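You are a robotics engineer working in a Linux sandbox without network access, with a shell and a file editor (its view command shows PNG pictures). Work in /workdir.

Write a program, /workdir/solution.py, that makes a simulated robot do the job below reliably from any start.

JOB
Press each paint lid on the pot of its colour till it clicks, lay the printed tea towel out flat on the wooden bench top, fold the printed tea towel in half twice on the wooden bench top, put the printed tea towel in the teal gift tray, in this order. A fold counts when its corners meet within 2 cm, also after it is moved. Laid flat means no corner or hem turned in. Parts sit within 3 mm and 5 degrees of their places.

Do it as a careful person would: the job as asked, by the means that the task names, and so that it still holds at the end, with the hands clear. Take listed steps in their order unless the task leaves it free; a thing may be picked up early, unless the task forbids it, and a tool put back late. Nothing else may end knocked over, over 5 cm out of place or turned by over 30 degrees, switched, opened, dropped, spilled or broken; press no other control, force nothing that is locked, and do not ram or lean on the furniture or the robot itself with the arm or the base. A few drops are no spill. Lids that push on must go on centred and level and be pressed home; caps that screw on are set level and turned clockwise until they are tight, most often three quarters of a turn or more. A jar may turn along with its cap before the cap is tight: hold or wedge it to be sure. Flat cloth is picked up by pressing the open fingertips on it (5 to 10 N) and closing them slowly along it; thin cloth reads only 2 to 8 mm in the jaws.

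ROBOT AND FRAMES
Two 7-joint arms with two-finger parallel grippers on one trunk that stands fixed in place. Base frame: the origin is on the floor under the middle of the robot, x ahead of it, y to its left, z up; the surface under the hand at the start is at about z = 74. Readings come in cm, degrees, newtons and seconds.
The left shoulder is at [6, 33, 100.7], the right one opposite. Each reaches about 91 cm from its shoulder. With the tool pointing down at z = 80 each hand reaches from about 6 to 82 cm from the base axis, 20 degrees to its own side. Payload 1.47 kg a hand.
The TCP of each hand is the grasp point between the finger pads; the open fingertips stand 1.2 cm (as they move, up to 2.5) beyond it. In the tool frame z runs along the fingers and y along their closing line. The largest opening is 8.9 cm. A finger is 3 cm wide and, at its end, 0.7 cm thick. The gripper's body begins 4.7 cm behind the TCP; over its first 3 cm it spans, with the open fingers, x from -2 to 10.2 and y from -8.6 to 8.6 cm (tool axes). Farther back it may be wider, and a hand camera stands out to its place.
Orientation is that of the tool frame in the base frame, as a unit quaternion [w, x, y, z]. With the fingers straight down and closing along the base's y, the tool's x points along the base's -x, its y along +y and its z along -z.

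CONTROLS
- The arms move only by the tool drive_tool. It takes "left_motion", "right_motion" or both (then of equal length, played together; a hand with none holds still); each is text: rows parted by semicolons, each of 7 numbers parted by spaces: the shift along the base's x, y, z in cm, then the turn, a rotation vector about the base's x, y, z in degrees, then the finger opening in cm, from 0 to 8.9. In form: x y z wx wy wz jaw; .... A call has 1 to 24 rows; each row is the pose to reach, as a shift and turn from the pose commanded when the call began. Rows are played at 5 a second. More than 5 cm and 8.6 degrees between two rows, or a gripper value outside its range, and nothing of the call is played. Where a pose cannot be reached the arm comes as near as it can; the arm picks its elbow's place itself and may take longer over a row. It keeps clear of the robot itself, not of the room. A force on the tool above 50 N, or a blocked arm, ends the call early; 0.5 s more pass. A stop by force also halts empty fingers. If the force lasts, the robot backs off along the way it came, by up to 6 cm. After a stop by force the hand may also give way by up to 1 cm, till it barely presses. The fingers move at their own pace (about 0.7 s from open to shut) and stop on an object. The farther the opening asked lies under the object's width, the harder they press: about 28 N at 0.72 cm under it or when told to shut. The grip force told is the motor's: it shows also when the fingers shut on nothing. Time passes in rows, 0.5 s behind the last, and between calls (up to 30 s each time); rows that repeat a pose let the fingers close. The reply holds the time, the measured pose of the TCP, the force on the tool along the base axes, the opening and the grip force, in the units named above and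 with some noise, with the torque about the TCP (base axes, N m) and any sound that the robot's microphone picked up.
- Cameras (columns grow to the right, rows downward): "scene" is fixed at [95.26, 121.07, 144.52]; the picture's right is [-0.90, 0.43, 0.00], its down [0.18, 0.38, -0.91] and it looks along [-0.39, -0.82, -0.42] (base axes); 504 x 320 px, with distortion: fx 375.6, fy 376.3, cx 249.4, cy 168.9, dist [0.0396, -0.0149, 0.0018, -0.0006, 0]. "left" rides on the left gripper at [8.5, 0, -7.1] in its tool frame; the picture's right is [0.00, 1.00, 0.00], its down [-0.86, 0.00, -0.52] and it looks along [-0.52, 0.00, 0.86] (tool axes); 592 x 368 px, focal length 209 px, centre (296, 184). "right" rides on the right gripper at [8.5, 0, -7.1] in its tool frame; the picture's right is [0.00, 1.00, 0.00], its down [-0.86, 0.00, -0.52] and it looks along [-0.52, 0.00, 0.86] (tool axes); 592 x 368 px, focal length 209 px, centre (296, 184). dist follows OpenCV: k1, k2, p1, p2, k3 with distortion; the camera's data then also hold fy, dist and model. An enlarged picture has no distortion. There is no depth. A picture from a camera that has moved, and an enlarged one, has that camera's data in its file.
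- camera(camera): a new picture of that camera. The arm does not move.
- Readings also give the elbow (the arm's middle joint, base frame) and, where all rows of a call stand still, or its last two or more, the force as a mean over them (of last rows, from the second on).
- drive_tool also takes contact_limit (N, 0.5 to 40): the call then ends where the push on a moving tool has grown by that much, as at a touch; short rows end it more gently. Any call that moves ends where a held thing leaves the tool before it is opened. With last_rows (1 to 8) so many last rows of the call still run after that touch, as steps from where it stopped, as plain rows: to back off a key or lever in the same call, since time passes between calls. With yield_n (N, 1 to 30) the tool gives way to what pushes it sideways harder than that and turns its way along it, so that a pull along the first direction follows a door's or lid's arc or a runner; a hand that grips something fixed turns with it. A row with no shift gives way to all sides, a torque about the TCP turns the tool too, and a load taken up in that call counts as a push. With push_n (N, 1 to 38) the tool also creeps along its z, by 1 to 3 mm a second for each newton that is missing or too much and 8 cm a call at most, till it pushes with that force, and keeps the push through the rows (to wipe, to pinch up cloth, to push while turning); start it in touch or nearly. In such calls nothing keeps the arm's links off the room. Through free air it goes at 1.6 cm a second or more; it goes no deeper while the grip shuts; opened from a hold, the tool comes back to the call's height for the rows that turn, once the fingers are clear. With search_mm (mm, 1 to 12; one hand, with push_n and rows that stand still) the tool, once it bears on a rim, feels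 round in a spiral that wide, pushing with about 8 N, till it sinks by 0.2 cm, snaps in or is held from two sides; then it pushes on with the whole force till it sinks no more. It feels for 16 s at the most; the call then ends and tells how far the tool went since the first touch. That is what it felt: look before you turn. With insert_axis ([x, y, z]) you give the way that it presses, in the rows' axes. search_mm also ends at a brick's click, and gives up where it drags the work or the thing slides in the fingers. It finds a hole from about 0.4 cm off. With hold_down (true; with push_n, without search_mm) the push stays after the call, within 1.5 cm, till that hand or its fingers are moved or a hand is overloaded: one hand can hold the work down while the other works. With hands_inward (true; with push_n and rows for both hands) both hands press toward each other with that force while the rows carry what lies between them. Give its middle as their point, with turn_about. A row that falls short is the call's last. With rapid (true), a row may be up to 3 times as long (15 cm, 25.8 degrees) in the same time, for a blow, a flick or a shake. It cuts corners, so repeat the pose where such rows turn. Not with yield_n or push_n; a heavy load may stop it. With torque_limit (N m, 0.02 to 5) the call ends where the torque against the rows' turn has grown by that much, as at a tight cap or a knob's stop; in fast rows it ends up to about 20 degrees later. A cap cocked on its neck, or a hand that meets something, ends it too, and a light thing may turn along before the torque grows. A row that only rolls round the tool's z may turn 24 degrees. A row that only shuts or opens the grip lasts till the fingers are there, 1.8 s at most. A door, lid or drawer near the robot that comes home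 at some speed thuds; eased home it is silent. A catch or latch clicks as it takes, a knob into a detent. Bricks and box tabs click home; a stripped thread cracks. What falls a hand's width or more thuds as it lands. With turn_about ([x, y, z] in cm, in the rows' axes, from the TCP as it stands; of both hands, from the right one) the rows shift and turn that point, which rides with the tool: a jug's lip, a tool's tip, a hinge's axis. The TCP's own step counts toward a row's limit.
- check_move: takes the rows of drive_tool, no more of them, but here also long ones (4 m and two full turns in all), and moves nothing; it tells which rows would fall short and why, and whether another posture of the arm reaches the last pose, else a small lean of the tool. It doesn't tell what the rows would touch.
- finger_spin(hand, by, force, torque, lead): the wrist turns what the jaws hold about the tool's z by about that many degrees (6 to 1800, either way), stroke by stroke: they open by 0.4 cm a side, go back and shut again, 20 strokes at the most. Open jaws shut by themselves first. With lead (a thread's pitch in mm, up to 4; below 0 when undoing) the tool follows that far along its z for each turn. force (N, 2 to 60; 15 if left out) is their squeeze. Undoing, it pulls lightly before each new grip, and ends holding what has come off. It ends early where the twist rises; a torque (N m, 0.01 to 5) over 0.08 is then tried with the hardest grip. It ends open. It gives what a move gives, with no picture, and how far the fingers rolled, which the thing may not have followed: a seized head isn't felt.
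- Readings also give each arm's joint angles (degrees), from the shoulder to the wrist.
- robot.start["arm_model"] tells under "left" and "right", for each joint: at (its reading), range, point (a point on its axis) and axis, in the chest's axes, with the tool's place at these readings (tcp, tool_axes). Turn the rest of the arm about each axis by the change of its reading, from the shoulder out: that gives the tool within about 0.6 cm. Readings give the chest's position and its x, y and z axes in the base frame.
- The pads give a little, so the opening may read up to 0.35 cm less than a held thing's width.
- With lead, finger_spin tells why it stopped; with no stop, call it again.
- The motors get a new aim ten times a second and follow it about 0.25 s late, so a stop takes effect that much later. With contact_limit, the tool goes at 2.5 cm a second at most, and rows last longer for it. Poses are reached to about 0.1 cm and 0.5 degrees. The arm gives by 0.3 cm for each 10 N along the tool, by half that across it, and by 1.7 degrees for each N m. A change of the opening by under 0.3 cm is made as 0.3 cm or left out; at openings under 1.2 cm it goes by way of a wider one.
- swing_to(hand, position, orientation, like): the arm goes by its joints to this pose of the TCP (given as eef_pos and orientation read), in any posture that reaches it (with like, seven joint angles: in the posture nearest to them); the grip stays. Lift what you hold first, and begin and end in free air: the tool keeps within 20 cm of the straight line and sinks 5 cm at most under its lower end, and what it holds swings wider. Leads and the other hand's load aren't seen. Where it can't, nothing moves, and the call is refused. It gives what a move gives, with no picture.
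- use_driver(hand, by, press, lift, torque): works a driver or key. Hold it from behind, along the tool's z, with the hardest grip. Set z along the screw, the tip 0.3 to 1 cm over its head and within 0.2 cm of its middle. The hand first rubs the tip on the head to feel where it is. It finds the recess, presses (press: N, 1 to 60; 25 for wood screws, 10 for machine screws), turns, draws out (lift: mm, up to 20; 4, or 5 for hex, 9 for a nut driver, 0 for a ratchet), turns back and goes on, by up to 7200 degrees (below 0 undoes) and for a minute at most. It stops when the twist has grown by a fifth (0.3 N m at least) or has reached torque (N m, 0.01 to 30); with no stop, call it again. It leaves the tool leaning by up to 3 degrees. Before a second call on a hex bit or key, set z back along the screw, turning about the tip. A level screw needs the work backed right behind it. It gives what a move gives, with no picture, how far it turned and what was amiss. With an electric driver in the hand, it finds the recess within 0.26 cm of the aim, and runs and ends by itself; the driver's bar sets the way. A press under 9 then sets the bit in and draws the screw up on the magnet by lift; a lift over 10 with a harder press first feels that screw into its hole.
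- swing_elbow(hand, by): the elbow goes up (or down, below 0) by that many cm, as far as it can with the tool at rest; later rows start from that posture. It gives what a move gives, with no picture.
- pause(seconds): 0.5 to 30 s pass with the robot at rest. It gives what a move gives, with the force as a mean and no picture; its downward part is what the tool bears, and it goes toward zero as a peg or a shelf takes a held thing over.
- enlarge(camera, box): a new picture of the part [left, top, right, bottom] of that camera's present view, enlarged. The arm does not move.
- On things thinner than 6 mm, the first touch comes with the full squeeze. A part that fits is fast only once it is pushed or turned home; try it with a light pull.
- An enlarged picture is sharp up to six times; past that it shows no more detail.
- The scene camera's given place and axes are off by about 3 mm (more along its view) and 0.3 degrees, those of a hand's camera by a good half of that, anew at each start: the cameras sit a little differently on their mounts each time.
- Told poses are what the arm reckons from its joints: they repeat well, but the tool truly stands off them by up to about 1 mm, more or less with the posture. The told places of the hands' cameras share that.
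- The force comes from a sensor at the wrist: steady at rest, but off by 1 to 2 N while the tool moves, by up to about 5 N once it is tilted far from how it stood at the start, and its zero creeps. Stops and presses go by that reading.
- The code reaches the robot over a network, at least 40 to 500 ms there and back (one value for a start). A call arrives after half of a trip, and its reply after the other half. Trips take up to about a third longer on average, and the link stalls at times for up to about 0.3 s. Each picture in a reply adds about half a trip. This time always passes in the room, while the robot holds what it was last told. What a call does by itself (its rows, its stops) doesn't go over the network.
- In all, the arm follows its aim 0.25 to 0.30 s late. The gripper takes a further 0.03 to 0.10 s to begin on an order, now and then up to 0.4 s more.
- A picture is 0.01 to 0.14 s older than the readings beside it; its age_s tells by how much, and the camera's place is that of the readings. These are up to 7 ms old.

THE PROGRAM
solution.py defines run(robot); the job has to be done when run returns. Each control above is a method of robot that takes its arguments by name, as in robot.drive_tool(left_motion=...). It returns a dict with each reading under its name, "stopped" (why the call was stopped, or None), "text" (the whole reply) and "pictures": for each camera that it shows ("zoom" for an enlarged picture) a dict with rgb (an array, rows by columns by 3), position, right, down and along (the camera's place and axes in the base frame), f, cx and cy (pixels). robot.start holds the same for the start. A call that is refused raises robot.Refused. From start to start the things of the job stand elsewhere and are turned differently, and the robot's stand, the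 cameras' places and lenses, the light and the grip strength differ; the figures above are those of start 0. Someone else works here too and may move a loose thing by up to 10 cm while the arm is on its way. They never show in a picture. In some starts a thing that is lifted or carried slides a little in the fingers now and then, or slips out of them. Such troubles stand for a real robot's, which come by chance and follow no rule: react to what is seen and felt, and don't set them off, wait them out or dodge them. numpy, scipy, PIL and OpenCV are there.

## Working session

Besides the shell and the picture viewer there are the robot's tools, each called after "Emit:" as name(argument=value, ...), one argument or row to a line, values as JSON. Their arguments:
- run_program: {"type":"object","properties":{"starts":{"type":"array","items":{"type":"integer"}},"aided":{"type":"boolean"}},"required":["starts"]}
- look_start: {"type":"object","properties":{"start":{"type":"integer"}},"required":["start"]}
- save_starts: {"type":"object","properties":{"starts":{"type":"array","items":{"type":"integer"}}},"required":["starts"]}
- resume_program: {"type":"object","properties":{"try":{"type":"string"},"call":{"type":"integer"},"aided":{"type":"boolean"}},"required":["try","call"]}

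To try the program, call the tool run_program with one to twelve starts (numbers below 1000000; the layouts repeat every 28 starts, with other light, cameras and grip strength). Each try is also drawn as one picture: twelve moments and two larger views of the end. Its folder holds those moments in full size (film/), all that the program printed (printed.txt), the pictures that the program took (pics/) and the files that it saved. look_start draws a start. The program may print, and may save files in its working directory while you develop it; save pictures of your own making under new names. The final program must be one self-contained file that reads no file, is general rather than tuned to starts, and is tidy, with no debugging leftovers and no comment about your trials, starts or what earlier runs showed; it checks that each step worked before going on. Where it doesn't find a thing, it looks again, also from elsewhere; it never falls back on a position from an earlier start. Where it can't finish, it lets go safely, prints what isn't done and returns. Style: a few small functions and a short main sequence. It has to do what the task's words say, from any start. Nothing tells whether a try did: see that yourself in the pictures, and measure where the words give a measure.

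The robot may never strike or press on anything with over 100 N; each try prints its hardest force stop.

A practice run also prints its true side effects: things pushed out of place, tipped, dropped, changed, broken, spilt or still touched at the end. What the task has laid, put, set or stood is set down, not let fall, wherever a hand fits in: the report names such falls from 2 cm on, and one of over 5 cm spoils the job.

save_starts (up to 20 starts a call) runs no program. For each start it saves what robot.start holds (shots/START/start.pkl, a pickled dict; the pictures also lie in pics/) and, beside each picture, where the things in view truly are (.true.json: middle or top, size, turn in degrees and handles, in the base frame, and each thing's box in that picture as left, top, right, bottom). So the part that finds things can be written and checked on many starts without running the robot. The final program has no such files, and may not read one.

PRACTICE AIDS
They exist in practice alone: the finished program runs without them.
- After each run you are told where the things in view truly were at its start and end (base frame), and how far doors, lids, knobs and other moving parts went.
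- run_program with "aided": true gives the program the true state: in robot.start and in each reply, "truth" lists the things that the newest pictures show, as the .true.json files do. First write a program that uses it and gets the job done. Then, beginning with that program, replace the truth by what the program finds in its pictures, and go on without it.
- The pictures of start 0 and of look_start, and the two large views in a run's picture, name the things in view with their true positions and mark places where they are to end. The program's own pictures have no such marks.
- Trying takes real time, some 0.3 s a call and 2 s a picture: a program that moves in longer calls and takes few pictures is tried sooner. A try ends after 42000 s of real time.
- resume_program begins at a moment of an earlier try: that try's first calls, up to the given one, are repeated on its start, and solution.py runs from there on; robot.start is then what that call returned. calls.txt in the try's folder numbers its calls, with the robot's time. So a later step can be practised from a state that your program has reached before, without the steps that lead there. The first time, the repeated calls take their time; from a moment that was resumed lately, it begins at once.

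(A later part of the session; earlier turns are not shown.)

```bash
cd /workdir; cat src/main.py src/base.py; cat src/e30.py; cat tools/final.py
```

```text
def report(open_pots, gap):
    if open_pots:
        print("Not done: no lid is pressed home on these pots:", ", ".join(sorted(open_pots)))
    if gap is None:
        print("Not done: the towel does not lie folded in the tray.")
    elif gap > FOLD_GAP:
        print("Not done for certain: the towel was put in the tray, but its corners gauge %.1f cm apart." % gap)
    else:
        print("The towel lies folded in the tray; its corners gauge %.1f cm apart." % gap)


def run(robot):
    bot, bench, open_pots, gap = Bot(robot), None, set(COLOURS), None
    try:
        bench = Bench(bot)
        open_pots = shut_pots(bot, bench)
        gap = None if open_pots else pack_towel(bot, bench)
    except (Setback, robot.Refused) as trouble:
        print("Stopped:", trouble)
    with contextlib.suppress(robot.Refused):
        if bench:
            let_go(bot, bench)
    report(open_pots, gap)
import collections
import contextlib
import itertools
import time

import cv2
import numpy as np
from scipy import ndimage as ndi
from scipy.spatial.transform import Rotation as Rot

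HANDS = ("left", "right")
SIDE = {"left": 1.0, "right": -1.0}
SHOULDER = {"left": np.array([6.0, 33.0, 100.7]), "right": np.array([6.0, -33.0, 100.7])}
OPEN = 8.9
TOP = 74.0
TIP = 2.45
STRAIGHT = 23.0
PATIENCE_S = 38000
DOWN = Rot.from_matrix(np.diag([-1.0, 1.0, -1.0]))


def vec(*a):
    return np.array(a, float)


def norm(v):
    return np.linalg.norm(v, axis=-1)


def unit(v):
    return v / max(norm(v), 1e-9)


def heading(v):
    return np.degrees(np.arctan2(v[1], v[0]))


def toward(angle):
    return vec(np.cos(np.radians(angle)), np.sin(np.radians(angle)))


def right_of(v):
    return vec(v[1], -v[0])


def nearest_turn(angle, near, period=360):
    return near + (angle - near + period / 2) % period - period / 2


def tip_length(jaw):
    """How far the fingertips stand beyond the TCP at this opening."""
    return np.sqrt(5.5 ** 2 - (jaw / 2 - 0.9) ** 2) - 3.0


def pose(xy, z, yaw=180.0, lean=(0.0, 0.0)):
    """Fingertip place, turn about the tool and the lean of the fingers (degrees toward base x and y)."""
    return vec(xy[0], xy[1], z, yaw, lean[0], lean[1])


def rotation(p):
    return Rot.from_rotvec([p[5], -p[4], 0], degrees=True) * Rot.from_euler("z", p[3], degrees=True) * DOWN


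def pointing(p):
    tilt = np.radians(norm(p[4:]))
    return vec(*(unit(p[4:]) * np.sin(tilt)), -np.cos(tilt))


def advance(p, distance):
    return p + vec(*(distance * pointing(p)), 0, 0, 0)


def tcp(p):
    return advance(p, -TIP)[:3]


def stretch(hand, p):
    """Distance from shoulder to wrist; the straight arm spans 64.9 cm."""
    z = pointing(p)
    v = p[:3] - (24.7 + TIP) * z - SHOULDER[hand]
    return np.hypot(v @ z, norm(v - (v @ z) * z) - 7.6)


def reachable(hand, p, limit=62.5):
    """The pose, leaning toward or away from the shoulder as far as it takes to reach it."""
    p = p.copy()
    out = p[:2] - SHOULDER[hand][:2]
    p[4:] -= unit(out) * max(0, 19 - norm(out) - 0.5 * (p[2] - TOP)) / 0.3
    for _ in range(40):
        if stretch(hand, p) > limit:
            p[4:] += 2 * unit(out)
    return p


def motion(a, b):
    """Shift of the TCP and rotation vector that lead from one pose to another."""
    return vec(*(tcp(b) - tcp(a)), *(rotation(b) * rotation(a).inv()).as_rotvec(degrees=True))


def subdivided(paths, step, turn):
    """The hands' paths in equally many short steps."""
    dense = {h: path[:1] for h, path in paths.items()}
    for legs in zip(*(zip(path, path[1:]) for path in paths.values())):
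        n = int(max(max(norm(b[:3] - a[:3]) / step, norm(tcp(b) - tcp(a)) / 4.7, norm(b[3:] - a[3:]) / turn) for a, b in legs)) + 1
        while max(norm(motion(p, p + (b - a) / n)[3:]) for a, b in legs for p in (a, b - (b - a) / n)) > turn + 0.4:
            n += 1
        for h, (a, b) in zip(paths, legs):
            dense[h] += list(np.linspace(a, b, n + 1)[1:])
    return dense


class Setback(Exception):
    """A step did not work; the scene has to be looked at again."""


class Bot:
    def __init__(self, robot):
        self.robot = robot
        self.state = robot.start
        self.lids_clicked = 0
        self.deadline = time.monotonic() + PATIENCE_S
        self.gains = {h: white_balance(robot.start["pictures"][h]) for h in HANDS}
        self.jaw = {h: min(OPEN, robot.start[h + "_width"]) if robot.start[h + "_finger_force"] < 3 else 0.0 for h in HANDS}

    def time_left(self):
        return self.deadline - time.monotonic()

    def pose(self, h):
        w, x, y, z = self.state[h + "_orientation"]
        turn = Rot.from_quat([x, y, z, w])
        z = turn.apply([0, 0, 1])
        lean = unit(z[:2]) * np.degrees(np.arccos(np.clip(-z[2], -1, 1)))
        ahead = (Rot.from_rotvec([lean[1], -lean[0], 0], degrees=True).inv() * turn).apply([-1, 0, 0])
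        tip = vec(*self.state[h + "_eef_pos"]) + TIP * z
        wound = 180 + SIDE[h] * self.state[h + "_joint angles"][6] + heading(tip - SHOULDER[h])
        return pose(tip, tip[2], nearest_turn(heading(ahead), wound), lean)

    def force(self, h):
        return vec(*self.state[h + "_wrist_force"])

    def wrench(self, h):
        return vec(*self.force(h), *self.state[h + "_ft_torque"])

    def width(self, h):
        return self.state[h + "_width"]

    def heard(self, *sounds):
        return any(s in line for line in self.state["text"].splitlines() if line.startswith("heard") for s in sounds)

    def play(self, rows, **options):
        text = {h + "_motion": "; ".join(" ".join("%.3f" % v for v in r) for r in rs) for h, rs in rows.items()}
        self.state = self.robot.drive_tool(**text, **options)
        self.jaw.update({h: rs[-1][6] for h, rs in rows.items()})
        self.lids_clicked += self.heard("snap", "click") - self.heard("pop")
        return self.state

    def follow(self, paths, jaw=None, step=4.5, turn=8.0, **options):
        """Moves the hands together through their lists of poses, and goes on where an elbow was only late in making way."""
        ahead = subdivided({h: [self.pose(h), *path] for h, path in paths.items()}, step, turn)
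        jaws = self.jaw | (jaw if isinstance(jaw, dict) else {} if jaw is None else dict.fromkeys(paths, jaw))
        delays = 0
        while len(next(iter(ahead.values()))) > 1:
            if self.play({h: [[*motion(ps[0], p), jaws[h]] for p in ps[1:25]] for h, ps in ahead.items()}, **options)["stopped"]:
                break
            if not self.misses({h: ps[:25][-1] for h, ps in ahead.items()}):
                ahead = {h: ps[24:] for h, ps in ahead.items()}
            elif "would meet" in self.state["text"] and delays < 3:
                for h in ahead if "robot's body" in self.state["text"] else ():
                    self.lift_elbow(h)
                done = np.argmin(sum(norm(np.array(ps[:-1][:24])[:, :3] - self.pose(h)[:3]) for h, ps in ahead.items()))
                ahead = subdivided({h: [self.pose(h), *ps[done + 1:]] for h, ps in ahead.items()}, step, turn)
                delays += 1
            else:
                break
        return self.state

    def misses(self, poses):
        return any(norm(self.pose(h)[:3] - p[:3]) > 2.5 for h, p in poses.items())

    def go(self, h, *poses, **kw):
        return self.follow({h: poses}, **kw)

    def settle(self, h, goal):
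        for _ in range(4):
            if norm(self.pose(h)[:2] - goal[:2]) > 0.04:
                self.go(h, goal)

    def shift(self, h, by, **kw):
        return self.go(h, self.pose(h) + vec(*by, 0, 0, 0), **kw)

    def fingers(self, hands, *jaws, **options):
        return self.play({h: [[0, 0, 0, 0, 0, 0, j] for j in jaws] for h in hands}, **options)

    def relax(self, h):
        """Brings the elbow up; in free air also back, if it has bent through the straight posture or wound round the shoulder."""
        joints = vec(*self.state[h + "_joint angles"])
        like = joints + max(0, STRAIGHT - joints[3]) * vec(0, -1.1, 0, 2, 0, -0.9, 0)
        turn = heading(self.pose(h)[:2] - SHOULDER[h][:2])
        wrist = SIDE[h] * (self.pose(h)[3] - 180 - turn)
        if abs(joints[2]) > 100 or abs(wrist - joints[6]) > 30:
            like[[0, 1, 2, 4, 6]] = -SIDE[h] * turn, like[1] * np.cos(np.radians(joints[2])), 0, 0, wrist
        with contextlib.suppress(self.robot.Refused):
            if any(like != joints) and self.pose(h)[2] > TOP + 7:
                log("RELAX", h, joints)
                self.state = self.robot.swing_to(hand=h, position=self.state[h + "_eef_pos"], orientation=self.state[h + "_orientation"], like=like.tolist())
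        self.lift_elbow(h)

    def lift_elbow(self, h):
        with contextlib.suppress(self.robot.Refused):
            self.state = self.robot.swing_elbow(hand=h, by=15)

    def look(self, cam, box=None):
        if box is None:
            pic = self.robot.camera(camera=cam)["pictures"][cam]
        else:
            pic = self.robot.enlarge(camera=cam, box=list(box))["pictures"]["zoom"]
        return pic | {"rgb": np.uint8(np.minimum(pic["rgb"] * self.gains.get(cam, 1.0), 255))}


_checked = checked
tolerance = lambda bot: 3.0


def checked(bot, gap):
    log("CHECKED", gap, TW())
    return _checked(bot, gap)


def main(robot):
    CAP[0] = 6300
    bot = Bot(Spy(robot))
    bench = Bench(bot)
    log("BENCH", bench.edge, bench.lane, TRUTH["wooden bench top"]["top"][0] - 40)
    log("LIDS", shut_pots(bot, bench), bot.lids_clicked, _time.time() - bot.robot.t0)
    for attempt in range(8):
        log("FINAL", pack_towel(bot, bench), TW())


def run(robot):
    try:
        main(robot)
    except Exception:
        log(_tb.format_exc())
# builds the final solution.py from src/ (no logging); final.py [PATIENCE] [OUT]
import ast,re,sys
s=''.join(open(f'/workdir/src/{n}.py').read() for n in 'base geom lidsee lids clothsee cloth main'.split())
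s=re.sub(r'\n +if balanced:\n +log\(.*','',s)
s=re.sub(r'\n +(log|LATE)\(.*','',s)
s=re.sub(r'( +)scene = (.*)\n\1return scene\n',r'\1return \2\n',s)
s=re.sub(r'( +)corner = (.*)\n\1return corner\n',r'\1return \2\n',s)
s=re.sub(r'( +)held = (.*)\n\1if held:\n',r'\1if \2:\n',s)
s=re.sub(r'( +)scene = (.*)\n\1return scene, end\n',r'\1return \2, end\n',s)
lines=s.split('\n')
for h in [n for n in ast.walk(ast.parse(s)) if isinstance(n,ast.ExceptHandler) and n.name]:
    if not any(isinstance(n,ast.Name) and n.id==h.name for n in ast.walk(h)):
        lines[h.lineno-1]=lines[h.lineno-1].replace(' as '+h.name,'')
s='\n'.join(lines)
for f in [n for n in ast.walk(ast.parse(s)) if isinstance(n,ast.FunctionDef)]:
    st={n.id for n in ast.walk(f) if isinstance(n,ast.Name) and isinstance(n.ctx,ast.Store)}|{a.arg for a in f.args.args}
    ld={n.id for n in ast.walk(f) if isinstance(n,ast.Name) and isinstance(n.ctx,ast.Load)}
    if st-ld-{'_','self'}: print('unused in',f.name,st-ld-{'_','self'})
t=ast.parse(s)
names=[n.id for n in ast.walk(t) if isinstance(n,ast.Name) and isinstance(n.ctx,ast.Load)]+[n.attr for n in ast.walk(t) if isinstance(n,ast.Attribute)]
defs={n.name for n in ast.walk(t) if isinstance(n,(ast.FunctionDef,ast.ClassDef))}|{n.id for x in t.body if isinstance(x,ast.Assign) for n in ast.walk(x) if isinstance(n,ast.Name) and isinstance(n.ctx,ast.Store)}
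print('never used',defs-set(names)-{'run','__init__'})
import builtins
known=defs|set(dir(builtins))|{n.id for n in ast.walk(t) if isinstance(n,ast.Name) and isinstance(n.ctx,ast.Store)}|{n.arg for n in ast.walk(t) if isinstance(n,ast.arg)}|{(a.asname or a.name) for n in ast.walk(t) if isinstance(n,(ast.Import,ast.ImportFrom)) for a in n.names}|{'trouble'}
print('undefined',{n.id for n in ast.walk(t) if isinstance(n,ast.Name)}-known)
if len(sys.argv)>1: s=re.sub(r'PATIENCE_S = \d+','PATIENCE_S = '+sys.argv[1],s)
open(sys.argv[2] if len(sys.argv)>2 else '/workdir/solution.py','w').write(s); print(len(s.split('\n')),'lines')
```

```bash
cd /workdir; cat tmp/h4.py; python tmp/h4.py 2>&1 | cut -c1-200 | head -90
```

```text
import re,glob,sys,numpy as np,ast,pickle
sys.path.insert(0,'tmp'); from g10 import C
np.set_printoptions(precision=1,suppress=True,linewidth=220,sign=' ',floatmode='fixed')
def load():
  R=[]
  for d in sorted(glob.glob('/workdir/runs/05[368]_start*')):
    L=open(d+'/log.txt').read().split('\n'); cur=None
    for i,l in enumerate(L):
        k=l.split(' ')[0]
        if 'TW (' not in l: continue
        if k=='VIEW_flat':
            c=C(l); near=np.argsort(c[:,0]); T=near[:2]; B=near[2:]
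            T=T[np.argsort(c[T,1])]; B=B[np.argsort(c[B,1])]; order=[B[0],T[0],T[1],B[1]]; cur={'name':d[-12:-9]+'_'+d[-3:],'d':d,'flat':c[order],'turn':int(l.split()[1]),'nf':0}; continue
        if cur is None: continue
        c=C(l)[order]
        if k=='FOLDED' and 'F1' not in cur: cur['F1']=c; cur['F1pic']=int(re.search(r'PIC (\d+)',''.join(x for x in L[i-2:i] if 'PIC' in x))[1])
        elif k=='SLID': cur['SL']=c; cur['slid']=cur.get('slid',0)+1
        elif k=='ENDS' and l.split()[1]=='2': cur['E2']=c; cur['nf']+=1; cur['ends2']=[np.array(ast.literal_eval(s)) for s in re.findall(r'\[[^]]*\]',l)[:2]]
        elif k=='HELD' and 'E2' in cur and 'J' not in cur: cur['w2']=[float(v) for v in l.split()[2:4]]; cur['H2']=c
        elif k=='TAILS' and 'E2' in cur: cur['T2']=c
        elif k=='LOOSE': cur['LO']=c
        elif k=='JUDGE': cur['J']=c; R.append(cur)
  return R
if __name__=='__main__':
  A=[]
  for s in load():
    f,j=s['F1'],s['J']
    if np.ptp(j[:,:2],axis=0).max()>8: continue
    a=[f[2,0]-f[3,0],f[2,1]-f[3,1],f[2,2],f[3,2],f[1,0]-f[0,0],f[1,1]-f[0,1], j[2,0]-j[3,0],-(j[2,1]-j[3,1]),j[2,2],j[3,2],j[1,0]-j[0,0],j[1,1]-j[0,1],(j[2:,0].mean()-j[:2,0].mean()),-(j[2:,1].mean()-j[:2,1].mean())]
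    A.append(a); a=np.array(a)
    print(s['name'],'F1 L3-L4',a[:2],'z',a[2:4],'L2-L1',a[4:6],'| J L3-L4',a[6:8],'z',a[8:10],'L2-L1',a[10:12],'top-bot',a[12:],s['w2'],s['nf'],'%.1f'%np.linalg.norm(j[:,None,:2]-j[:,:2],axis=-1).max())
  A=np.array(A); np.set_printoptions(precision=2); print(len(A),A.mean(0),A.std(0)); print('d hem',(A[:,6]-A[:,0]).mean(),(A[:,6]-A[:,0]).std(),np.corrcoef(A[:,6],A[:,0])[0,1],'d sel',(A[:,7]-A[:,1]).mean(),(A[:,7]-A[:,1]).std())
053_616 F1 L3-L4 [-0.4 -1.2] z [ 1.6  1.3] L2-L1 [-1.3 -0.4] | J L3-L4 [ 0.1  0.3] z [ 0.1  0.4] L2-L1 [-1.0 -0.7] top-bot [-0.2  1.5] [0.29, 0.35] 1 2.1
053_616 F1 L3-L4 [-0.6 -1.2] z [ 1.4  0.1] L2-L1 [-0.4 -0.8] | J L3-L4 [-1.4  0.3] z [ 0.5  1.7] L2-L1 [-0.5 -0.6] top-bot [ 0.2  0.1] [0.35, 0.24] 1 1.4
053_618 F1 L3-L4 [-0.2 -1.5] z [ 1.2  1.0] L2-L1 [ 0.4 -0.9] | J L3-L4 [ 0.3  1.7] z [ 1.3  1.8] L2-L1 [ 0.5 -0.4] top-bot [-0.7 -0.2] [0.32, 0.2] 1 1.7
053_619 F1 L3-L4 [-1.0 -0.2] z [ 1.8  1.2] L2-L1 [ 0.2 -0.8] | J L3-L4 [-2.8 -0.3] z [ 0.4  1.0] L2-L1 [ 0.2 -0.6] top-bot [-1.6  0.2] [0.44, 0.24] 1 3.1
053_619 F1 L3-L4 [-1.8 -1.1] z [ 2.1  0.1] L2-L1 [ 0.0 -0.5] | J L3-L4 [ 1.0  1.2] z [ 0.2  2.1] L2-L1 [-0.1 -0.3] top-bot [-1.5  0.8] [0.36, 0.32] 2 2.0
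053_622 F1 L3-L4 [-0.7 -0.8] z [ 0.6  1.3] L2-L1 [-1.4 -0.4] | J L3-L4 [-0.8  1.5] z [ 1.1  1.2] L2-L1 [-1.0 -0.3] top-bot [ 0.5 -1.0] [0.16, 0.24] 1 2.4
053_622 F1 L3-L4 [ 0.1  0.2] z [ 1.9  1.1] L2-L1 [-0.4 -0.8] | J L3-L4 [ 0.2  1.4] z [ 0.5  0.8] L2-L1 [-0.5 -0.8] top-bot [ 0.1 -0.1] [0.2, 0.24] 1 1.4
053_622 F1 L3-L4 [-0.8 -0.2] z [ 2.2  0.9] L2-L1 [-2.1  0.1] | J L3-L4 [ 0.2 -0.1] z [ 0.1  0.8] L2-L1 [-0.8 -1.3] top-bot [ 0.4  0.9] [0.44, 0.28] 1 1.6
053_625 F1 L3-L4 [-1.6 -1.1] z [ 1.1  1.3] L2-L1 [-1.5 -0.1] | J L3-L4 [-1.0  0.5] z [ 0.1  0.9] L2-L1 [-1.7 -0.4] top-bot [ 1.0  0.9] [0.68, 0.31] 1 2.5
053_625 F1 L3-L4 [-0.5 -0.5] z [ 1.0  0.6] L2-L1 [-1.4 -0.1] | J L3-L4 [ 2.0  1.3] z [ 1.3  2.0] L2-L1 [-0.6 -0.8] top-bot [-0.7 -0.2] [0.21, 0.31] 1 2.4
053_626 F1 L3-L4 [-0.7 -1.4] z [ 1.3  0.5] L2-L1 [ 0.7  0.4] | J L3-L4 [-1.1 -0.2] z [ 0.3  1.5] L2-L1 [ 0.5  0.5] top-bot [ 0.2  0.7] [0.48, 0.55] 1 1.1
053_627 F1 L3-L4 [ 0.0 -1.5] z [ 2.0  1.3] L2-L1 [-1.0 -0.7] | J L3-L4 [ 0.7 -0.4] z [ 0.1  0.6] L2-L1 [-0.7 -0.9] top-bot [ 1.8  0.8] [0.33, 0.33] 1 2.5
053_631 F1 L3-L4 [-0.3 -0.8] z [ 1.3  1.3] L2-L1 [-0.7 -0.2] | J L3-L4 [ 0.3  2.4] z [ 0.8  0.9] L2-L1 [-0.7 -0.2] top-bot [-0.8 -0.2] [0.2, 0.28] 1 2.4
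053_631 F1 L3-L4 [-0.7 -0.6] z [ 2.3  0.5] L2-L1 [-0.6 -0.6] | J L3-L4 [-1.7 -0.9] z [ 0.4  1.3] L2-L1 [ 0.0 -0.7] top-bot [-1.1 -1.3] [0.36, 1.2] 2 2.9
053_632 F1 L3-L4 [ 0.0 -1.1] z [ 0.6  0.5] L2-L1 [-1.7  0.0] | J L3-L4 [-0.3  1.9] z [ 0.7  2.1] L2-L1 [-1.4 -0.4] top-bot [-0.0  0.2] [0.32, 0.28] 1 1.9
053_632 F1 L3-L4 [-0.5 -1.2] z [ 0.6  0.1] L2-L1 [ 0.1 -0.2] | J L3-L4 [ 0.1  0.5] z [ 0.9  1.4] L2-L1 [ 0.1 -0.3] top-bot [-0.1 -0.1] [0.24, 0.56] 1 0.5
053_634 F1 L3-L4 [-1.0 -0.3] z [ 2.5  0.1] L2-L1 [-0.2 -1.4] | J L3-L4 [ 0.0  2.0] z [ 2.8  2.3] L2-L1 [ 0.5 -0.9] top-bot [-0.8  0.2] [0.33, 0.2] 1 2.0
053_635 F1 L3-L4 [-1.9 -2.3] z [ 1.9  1.2] L2-L1 [-0.1 -0.8] | J L3-L4 [ 1.3 -1.8] z [ 0.1  0.6] L2-L1 [ 0.2 -0.6] top-bot [-1.2  2.5] [0.24, 0.28] 1 4.1
053_639 F1 L3-L4 [-2.6 -1.5] z [ 1.1  0.5] L2-L1 [-0.9 -0.7] | J L3-L4 [-3.3  0.2] z [ 0.5  1.1] L2-L1 [-0.7 -0.4] top-bot [-1.0 -1.3] [0.2, 0.76] 1 3.3
053_639 F1 L3-L4 [-0.7 -0.6] z [ 2.3  1.2] L2-L1 [ 0.6 -1.6] | J L3-L4 [ 0.8  0.8] z [ 0.7  1.1] L2-L1 [ 0.4 -1.3] top-bot [-0.7  0.2] [0.36, 0.59] 1 1.5
056_645 F1 L3-L4 [-1.4 -0.5] z [ 1.9  0.1] L2-L1 [ 0.1 -1.4] | J L3-L4 [-3.2 -0.4] z [ 0.5  0.5] L2-L1 [ 1.0 -1.7] top-bot [-2.4  0.7] [0.33, 0.35] 1 4.5
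056_645 F1 L3-L4 [-0.3 -0.6] z [ 0.5  0.1] L2-L1 [-0.7 -0.2] | J L3-L4 [ 0.8  0.5] z [ 0.9  1.9] L2-L1 [-0.6 -0.3] top-bot [-0.2  0.3] [0.35, 0.35] 1 0.9
056_646 F1 L3-L4 [-0.1 -0.7] z [ 1.6  1.4] L2-L1 [-1.3 -1.0] | J L3-L4 [ 0.4  1.8] z [ 0.8  1.2] L2-L1 [-0.7 -1.1] top-bot [ 0.1 -0.2] [0.25, 0.29] 1 1.8
056_648 F1 L3-L4 [ 2.3 -1.7] z [ 1.2  0.6] L2-L1 [-1.1  0.6] | J L3-L4 [ 1.5 -0.0] z [ 0.7  1.2] L2-L1 [-0.5 -0.4] top-bot [-0.4 -1.7] [0.35, 0.49] 1 2.1
056_648 F1 L3-L4 [-0.2 -2.1] z [ 0.3  1.5] L2-L1 [-2.2 -0.5] | J L3-L4 [ 0.3 -0.3] z [ 0.9  1.0] L2-L1 [-1.7 -1.3] top-bot [ 0.4 -0.8] [0.29, 0.43] 1 2.1
056_650 F1 L3-L4 [ 1.0 -0.5] z [ 1.2  0.8] L2-L1 [-1.0 -0.5] | J L3-L4 [ 3.0  1.4] z [ 1.0  1.0] L2-L1 [-0.2 -0.6] top-bot [-1.7  0.7] [0.26, 0.2] 1 3.3
056_651 F1 L3-L4 [-0.1 -0.3] z [ 1.9  0.1] L2-L1 [-0.9 -0.9] | J L3-L4 [ 1.7  0.5] z [ 0.1  2.4] L2-L1 [-0.7 -1.0] top-bot [ 0.3  0.4] [0.42, 0.3] 1 1.8
056_653 F1 L3-L4 [-0.1 -2.0] z [ 1.7  0.1] L2-L1 [ 1.3  0.9] | J L3-L4 [ 0.6  0.6] z [ 0.2  1.3] L2-L1 [ 1.0  0.9] top-bot [ 0.6 -0.1] [0.23, 0.75] 1 1.4
056_655 F1 L3-L4 [-0.7 -2.3] z [ 0.2  1.6] L2-L1 [-0.1 -1.2] | J L3-L4 [-2.0 -0.3] z [ 1.1  1.7] L2-L1 [-0.4 -0.5] top-bot [ 0.3 -1.3] [0.32, 0.41] 1 2.1
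056_657 F1 L3-L4 [-0.1 -0.4] z [ 2.3  1.0] L2-L1 [ 0.4  1.4] | J L3-L4 [ 2.4  0.2] z [ 0.7  1.2] L2-L1 [ 0.0  1.0] top-bot [-0.9  1.6] [0.31, 0.23] 1 2.9
056_659 F1 L3-L4 [-0.4 -0.4] z [ 1.9  1.5] L2-L1 [ 0.0 -0.9] | J L3-L4 [-0.2  0.6] z [ 0.1  0.4] L2-L1 [-0.1 -0.8] top-bot [ 1.1  0.6] [1.08, 0.33] 1 1.6
056_659 F1 L3-L4 [-1.5 -1.4] z [ 2.1  0.1] L2-L1 [-0.4 -1.4] | J L3-L4 [-0.5 -1.1] z [ 0.5  1.3] L2-L1 [-0.3 -1.1] top-bot [-0.8 -0.4] [0.33, 0.63] 1 1.7
056_659 F1 L3-L4 [-0.7 -0.4] z [ 0.3  0.1] L2-L1 [ 0.3 -1.5] | J L3-L4 [-0.6  0.6] z [ 1.7  1.7] L2-L1 [ 0.6 -1.5] top-bot [ 1.1  0.8] [0.69, 0.24] 1 2.1
056_662 F1 L3-L4 [ 0.1 -0.7] z [ 1.1  1.0] L2-L1 [-1.1 -0.4] | J L3-L4 [ 0.5  0.5] z [ 1.1  1.1] L2-L1 [-0.3 -0.5] top-bot [-0.1  0.4] [0.89, 0.32] 1 0.9
056_663 F1 L3-L4 [-1.1 -0.4] z [ 2.2  0.3] L2-L1 [ 0.0  0.3] | J L3-L4 [-2.6  1.7] z [ 0.5  1.4] L2-L1 [ 0.5 -0.4] top-bot [-1.5 -1.4] [0.29, 0.38] 2 3.2
056_663 F1 L3-L4 [-1.7 -0.8] z [ 2.1  1.0] L2-L1 [-0.6 -1.3] | J L3-L4 [-2.3  1.1] z [ 0.5  1.3] L2-L1 [-0.7 -1.1] top-bot [-0.9 -0.7] [0.26, 0.93] 1 2.5
056_663 F1 L3-L4 [-1.4 -0.9] z [ 1.8  0.1] L2-L1 [ 0.2 -0.8] | J L3-L4 [-1.9  1.8] z [ 0.5  1.0] L2-L1 [ 0.4 -0.8] top-bot [-0.8 -0.6] [0.32, 0.64] 1 2.6
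056_669 F1 L3-L4 [-0.5 -0.2] z [ 1.1  1.3] L2-L1 [-0.1 -0.4] | J L3-L4 [-0.4  0.8] z [ 0.3  0.9] L2-L1 [ 0.1 -0.1] top-bot [-0.5  0.7] [0.24, 0.28] 1 1.3
056_669 F1 L3-L4 [-0.7  0.0] z [ 0.5  0.1] L2-L1 [-1.1 -0.2] | J L3-L4 [-0.2  0.7] z [ 1.1  1.7] L2-L1 [-1.0 -0.3] top-bot [-1.7  2.5] [0.66, 0.32] 1 3.8
056_669 F1 L3-L4 [ 0.4 -0.7] z [ 0.4  0.8] L2-L1 [-0.8  0.4] | J L3-L4 [ 1.4  0.7] z [ 0.8  1.1] L2-L1 [-0.6 -0.3] top-bot [-0.6 -0.4] [0.21, 0.28] 1 1.7
058_672 F1 L3-L4 [-0.9 -0.4] z [ 0.9  1.3] L2-L1 [-1.6 -0.2] | J L3-L4 [-0.8  0.8] z [ 0.8  1.5] L2-L1 [-1.7 -0.4] top-bot [ 0.1 -0.0] [0.72, 0.4] 1 1.7
058_674 F1 L3-L4 [ 1.5 -1.4] z [ 0.4  0.6] L2-L1 [-1.0  1.4] | J L3-L4 [ 2.3  0.5] z [ 1.0  1.9] L2-L1 [-0.9 -0.5] top-bot [-1.4  0.4] [0.25, 0.22] 1 3.0
058_675 F1 L3-L4 [-0.1 -1.5] z [ 1.6  0.3] L2-L1 [-1.0 -0.2] | J L3-L4 [ 1.3  0.6] z [ 0.5  0.9] L2-L1 [-0.7 -1.1] top-bot [ 0.6  0.4] [0.24, 0.35] 1 1.6
058_677 F1 L3-L4 [-0.7 -1.0] z [ 1.4  1.0] L2-L1 [-1.3 -0.3] | J L3-L4 [ 4.6  4.4] z [ 0.7  1.8] L2-L1 [-0.9 -0.6] top-bot [-2.4 -1.0] [0.45, 0.39] 1 6.4
058_679 F1 L3-L4 [-0.8 -1.2] z [ 2.2  0.1] L2-L1 [-0.9  0.0] | J L3-L4 [-0.4  1.8] z [ 1.0  1.6] L2-L1 [ 0.4 -0.7] top-bot [-0.5 -0.8] [0.41, 0.24] 1 2.1
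058_681 F1 L3-L4 [ 0.5 -1.1] z [ 1.2  1.3] L2-L1 [-1.1 -1.0] | J L3-L4 [ 0.4  2.0] z [ 1.1  1.0] L2-L1 [-0.7 -1.2] top-bot [ 0.1 -0.2] [0.24, 0.32] 1 2.0
058_681 F1 L3-L4 [ 0.0 -0.8] z [ 0.8  0.2] L2-L1 [-0.8 -0.8] | J L3-L4 [ 0.7  0.6] z [ 0.8  1.0] L2-L1 [-0.2 -0.9] top-bot [-1.4  0.4] [0.24, 0.4] 1 2.0
058_682 F1 L3-L4 [ 0.4 -1.7] z [ 0.3  0.5] L2-L1 [-0.5 -0.4] | J L3-L4 [ 0.5 -0.1] z [ 0.7  1.0] L2-L1 [-0.6 -0.6] top-bot [ 0.5 -0.6] [0.24, 0.24] 1 1.4
058_682 F1 L3-L4 [-1.4 -0.7] z [ 2.0  0.1] L2-L1 [-0.5 -0.8] | J L3-L4 [-3.1  0.7] z [ 0.4  1.0] L2-L1 [ 0.2 -0.4] top-bot [-2.5 -0.4] [0.36, 0.48] 2 4.2
058_686 F1 L3-L4 [ 0.2 -0.9] z [ 0.9  0.9] L2-L1 [-0.9 -0.2] | J L3-L4 [ 1.5  0.8] z [ 1.2  1.5] L2-L1 [-0.4 -0.2] top-bot [-1.0  1.1] [0.33, 0.26] 2 2.2
058_690 F1 L3-L4 [-1.2 -0.6] z [ 1.9  1.2] L2-L1 [-0.4 -1.4] | J L3-L4 [-0.7  1.2] z [ 0.4  2.0] L2-L1 [-0.8 -1.4] top-bot [-0.2 -1.5] [0.97, 0.4] 1 2.8
058_692 F1 L3-L4 [ 0.4 -1.4] z [ 0.6  0.6] L2-L1 [-1.6 -1.3] | J L3-L4 [ 0.7  1.0] z [ 0.6  1.9] L2-L1 [-0.9 -1.2] top-bot [ 0.1 -0.3] [0.24, 0.35] 1 1.5
058_695 F1 L3-L4 [-1.1 -1.7] z [ 1.9  1.0] L2-L1 [ 0.3 -0.4] | J L3-L4 [-1.3 -0.6] z [ 0.1  1.0] L2-L1 [ 0.5 -0.3] top-bot [-0.7  1.1] [0.39, 0.56] 1 1.7
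058_697 F1 L3-L4 [ 1.1 -0.7] z [ 1.0  1.2] L2-L1 [-1.2 -0.4] | J L3-L4 [ 1.7  1.0] z [ 0.9  1.1] L2-L1 [-0.5 -1.0] top-bot [-0.8  0.7] [0.25, 0.28] 2 2.0
54 [-0.47 -0.94  1.37  0.74 -0.62 -0.47  0.01  0.71  0.69  1.30 -0.35 -0.63 -0.45  0.09] [ 0.86  0.58  0.65  0.50  0.73  0.66  1.59  0.99  0.47  0.48  0.64  0.51  0.91  0.90]
d hem 0.47962962962962935 1.2703717201159008 0.6025746773479311 d sel 1.655555555555556 0.9698542591289774
```

```bash
cd /workdir; cat tmp/g8.py; cat src/devcloth.py; cat tools/mk.sh; ls runs | sed 's/_.*//' | uniq -c | tail -12
```

```text
import re,glob,sys
def xy(l):
    m=re.search(r'xy ([\d.]+) xyz ([\d.]+)',l); return '%s/%s'%(m[1],m[2]) if m else ''
for d in sorted(glob.glob(f'/workdir/runs/{sys.argv[1]}_start*')):
    o=[]
    for l in open(d+'/log.txt'):
        k=l.split(' ')[0]
        if k=='CORNERS': o.append('\n  '+d[-3:])
        if k=='NEAT': a=l.split(); o.append('N%s:%s,%d'%(a[1],a[2],float(a[3])))
        if k=='JUDGE': o.append('B[%s]'%xy(l))
        if k=='INTRAY': o.append('T[%s]'%xy(l))
        if k=='GAUGE': o.append('G('+l[6:l.index('TW')].strip().replace(', ',',')+')')
        if k=='CHECKED': o.append('=%.2f[%s]'%(float(l.split()[1]),xy(l)))
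        if k=='SETBACK' and 'fold_and_pack' in l and 'corners lie about' not in l: o.append('!'+l[8:50])
    print(' '.join(o),end='')
print()


V = {"beyond1": (-0.4, 0.4), "beyond2": 0.5, "along2": 0.35, "aside1": 0.5}


def TW():
    t = TRUTH.get("printed tea towel", {})
    if "own_corners" not in t:
        return ""
    c = np.array(t["own_corners"])
    return "TW " + " ".join("(%.1f %.1f %.1f)" % (p[0], p[1], p[2] - 74) for p in c) + " xy %.1f xyz %.1f open %s top %.1f" % (
        norm((c[:, None] - c)[..., :2]).max(), norm(c[:, None] - c).max(), t.get("lies_open"), t["top_z"] - 74)


def DIST(p):
    return norm(np.array(TRUTH.get("printed tea towel", {}).get("own_corners", [[0, 0, 0]])) - p[:3]).round(1)


def zoom(bot, hands, tag):
    for h in hands:
        bot.look(h, (166, 130, 426, 292))
    log("Z_" + tag, *[bot.width(h) for h in hands])


def GOOD_ENOUGH(turn):
    return turn >= 3 and TRUTH.get("printed tea towel", {}).get("lies_open", 0) >= 0.93


def LATE(bot):
    if _time.time() - getattr(bot.robot, "t0", 1e18) > CAP[0] - 1100:
        raise TimeoutError("late")


def GROSS():
    c = np.array(TRUTH.get("printed tea towel", {}).get("own_corners", np.zeros((4, 3))))[:, :2]
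    c = c[np.argsort(-c[:, 1])]
    if max(norm(c[0] - c[1]), norm(c[2] - c[3])) > 3.5:
        raise Setback("gross fold 1")


def GROSS2():
    c = np.array(TRUTH.get("printed tea towel", {}).get("own_corners", np.zeros((4, 3))))[:, :2]
    if norm(c[:, None] - c).max() > 3.2:
        raise Setback("gross fold 2")
#!/bin/sh
cd /workdir/src && cat base.py geom.py dev.py lidsee.py lids.py clothsee.py devcloth.py cloth.py $1.py > ../solution.py
      1 046
     12 047
      1 048
      1 049
      1 050
      1 051
      1 052
     12 053
     12 054
     12 055
     12 056
     12 058
```

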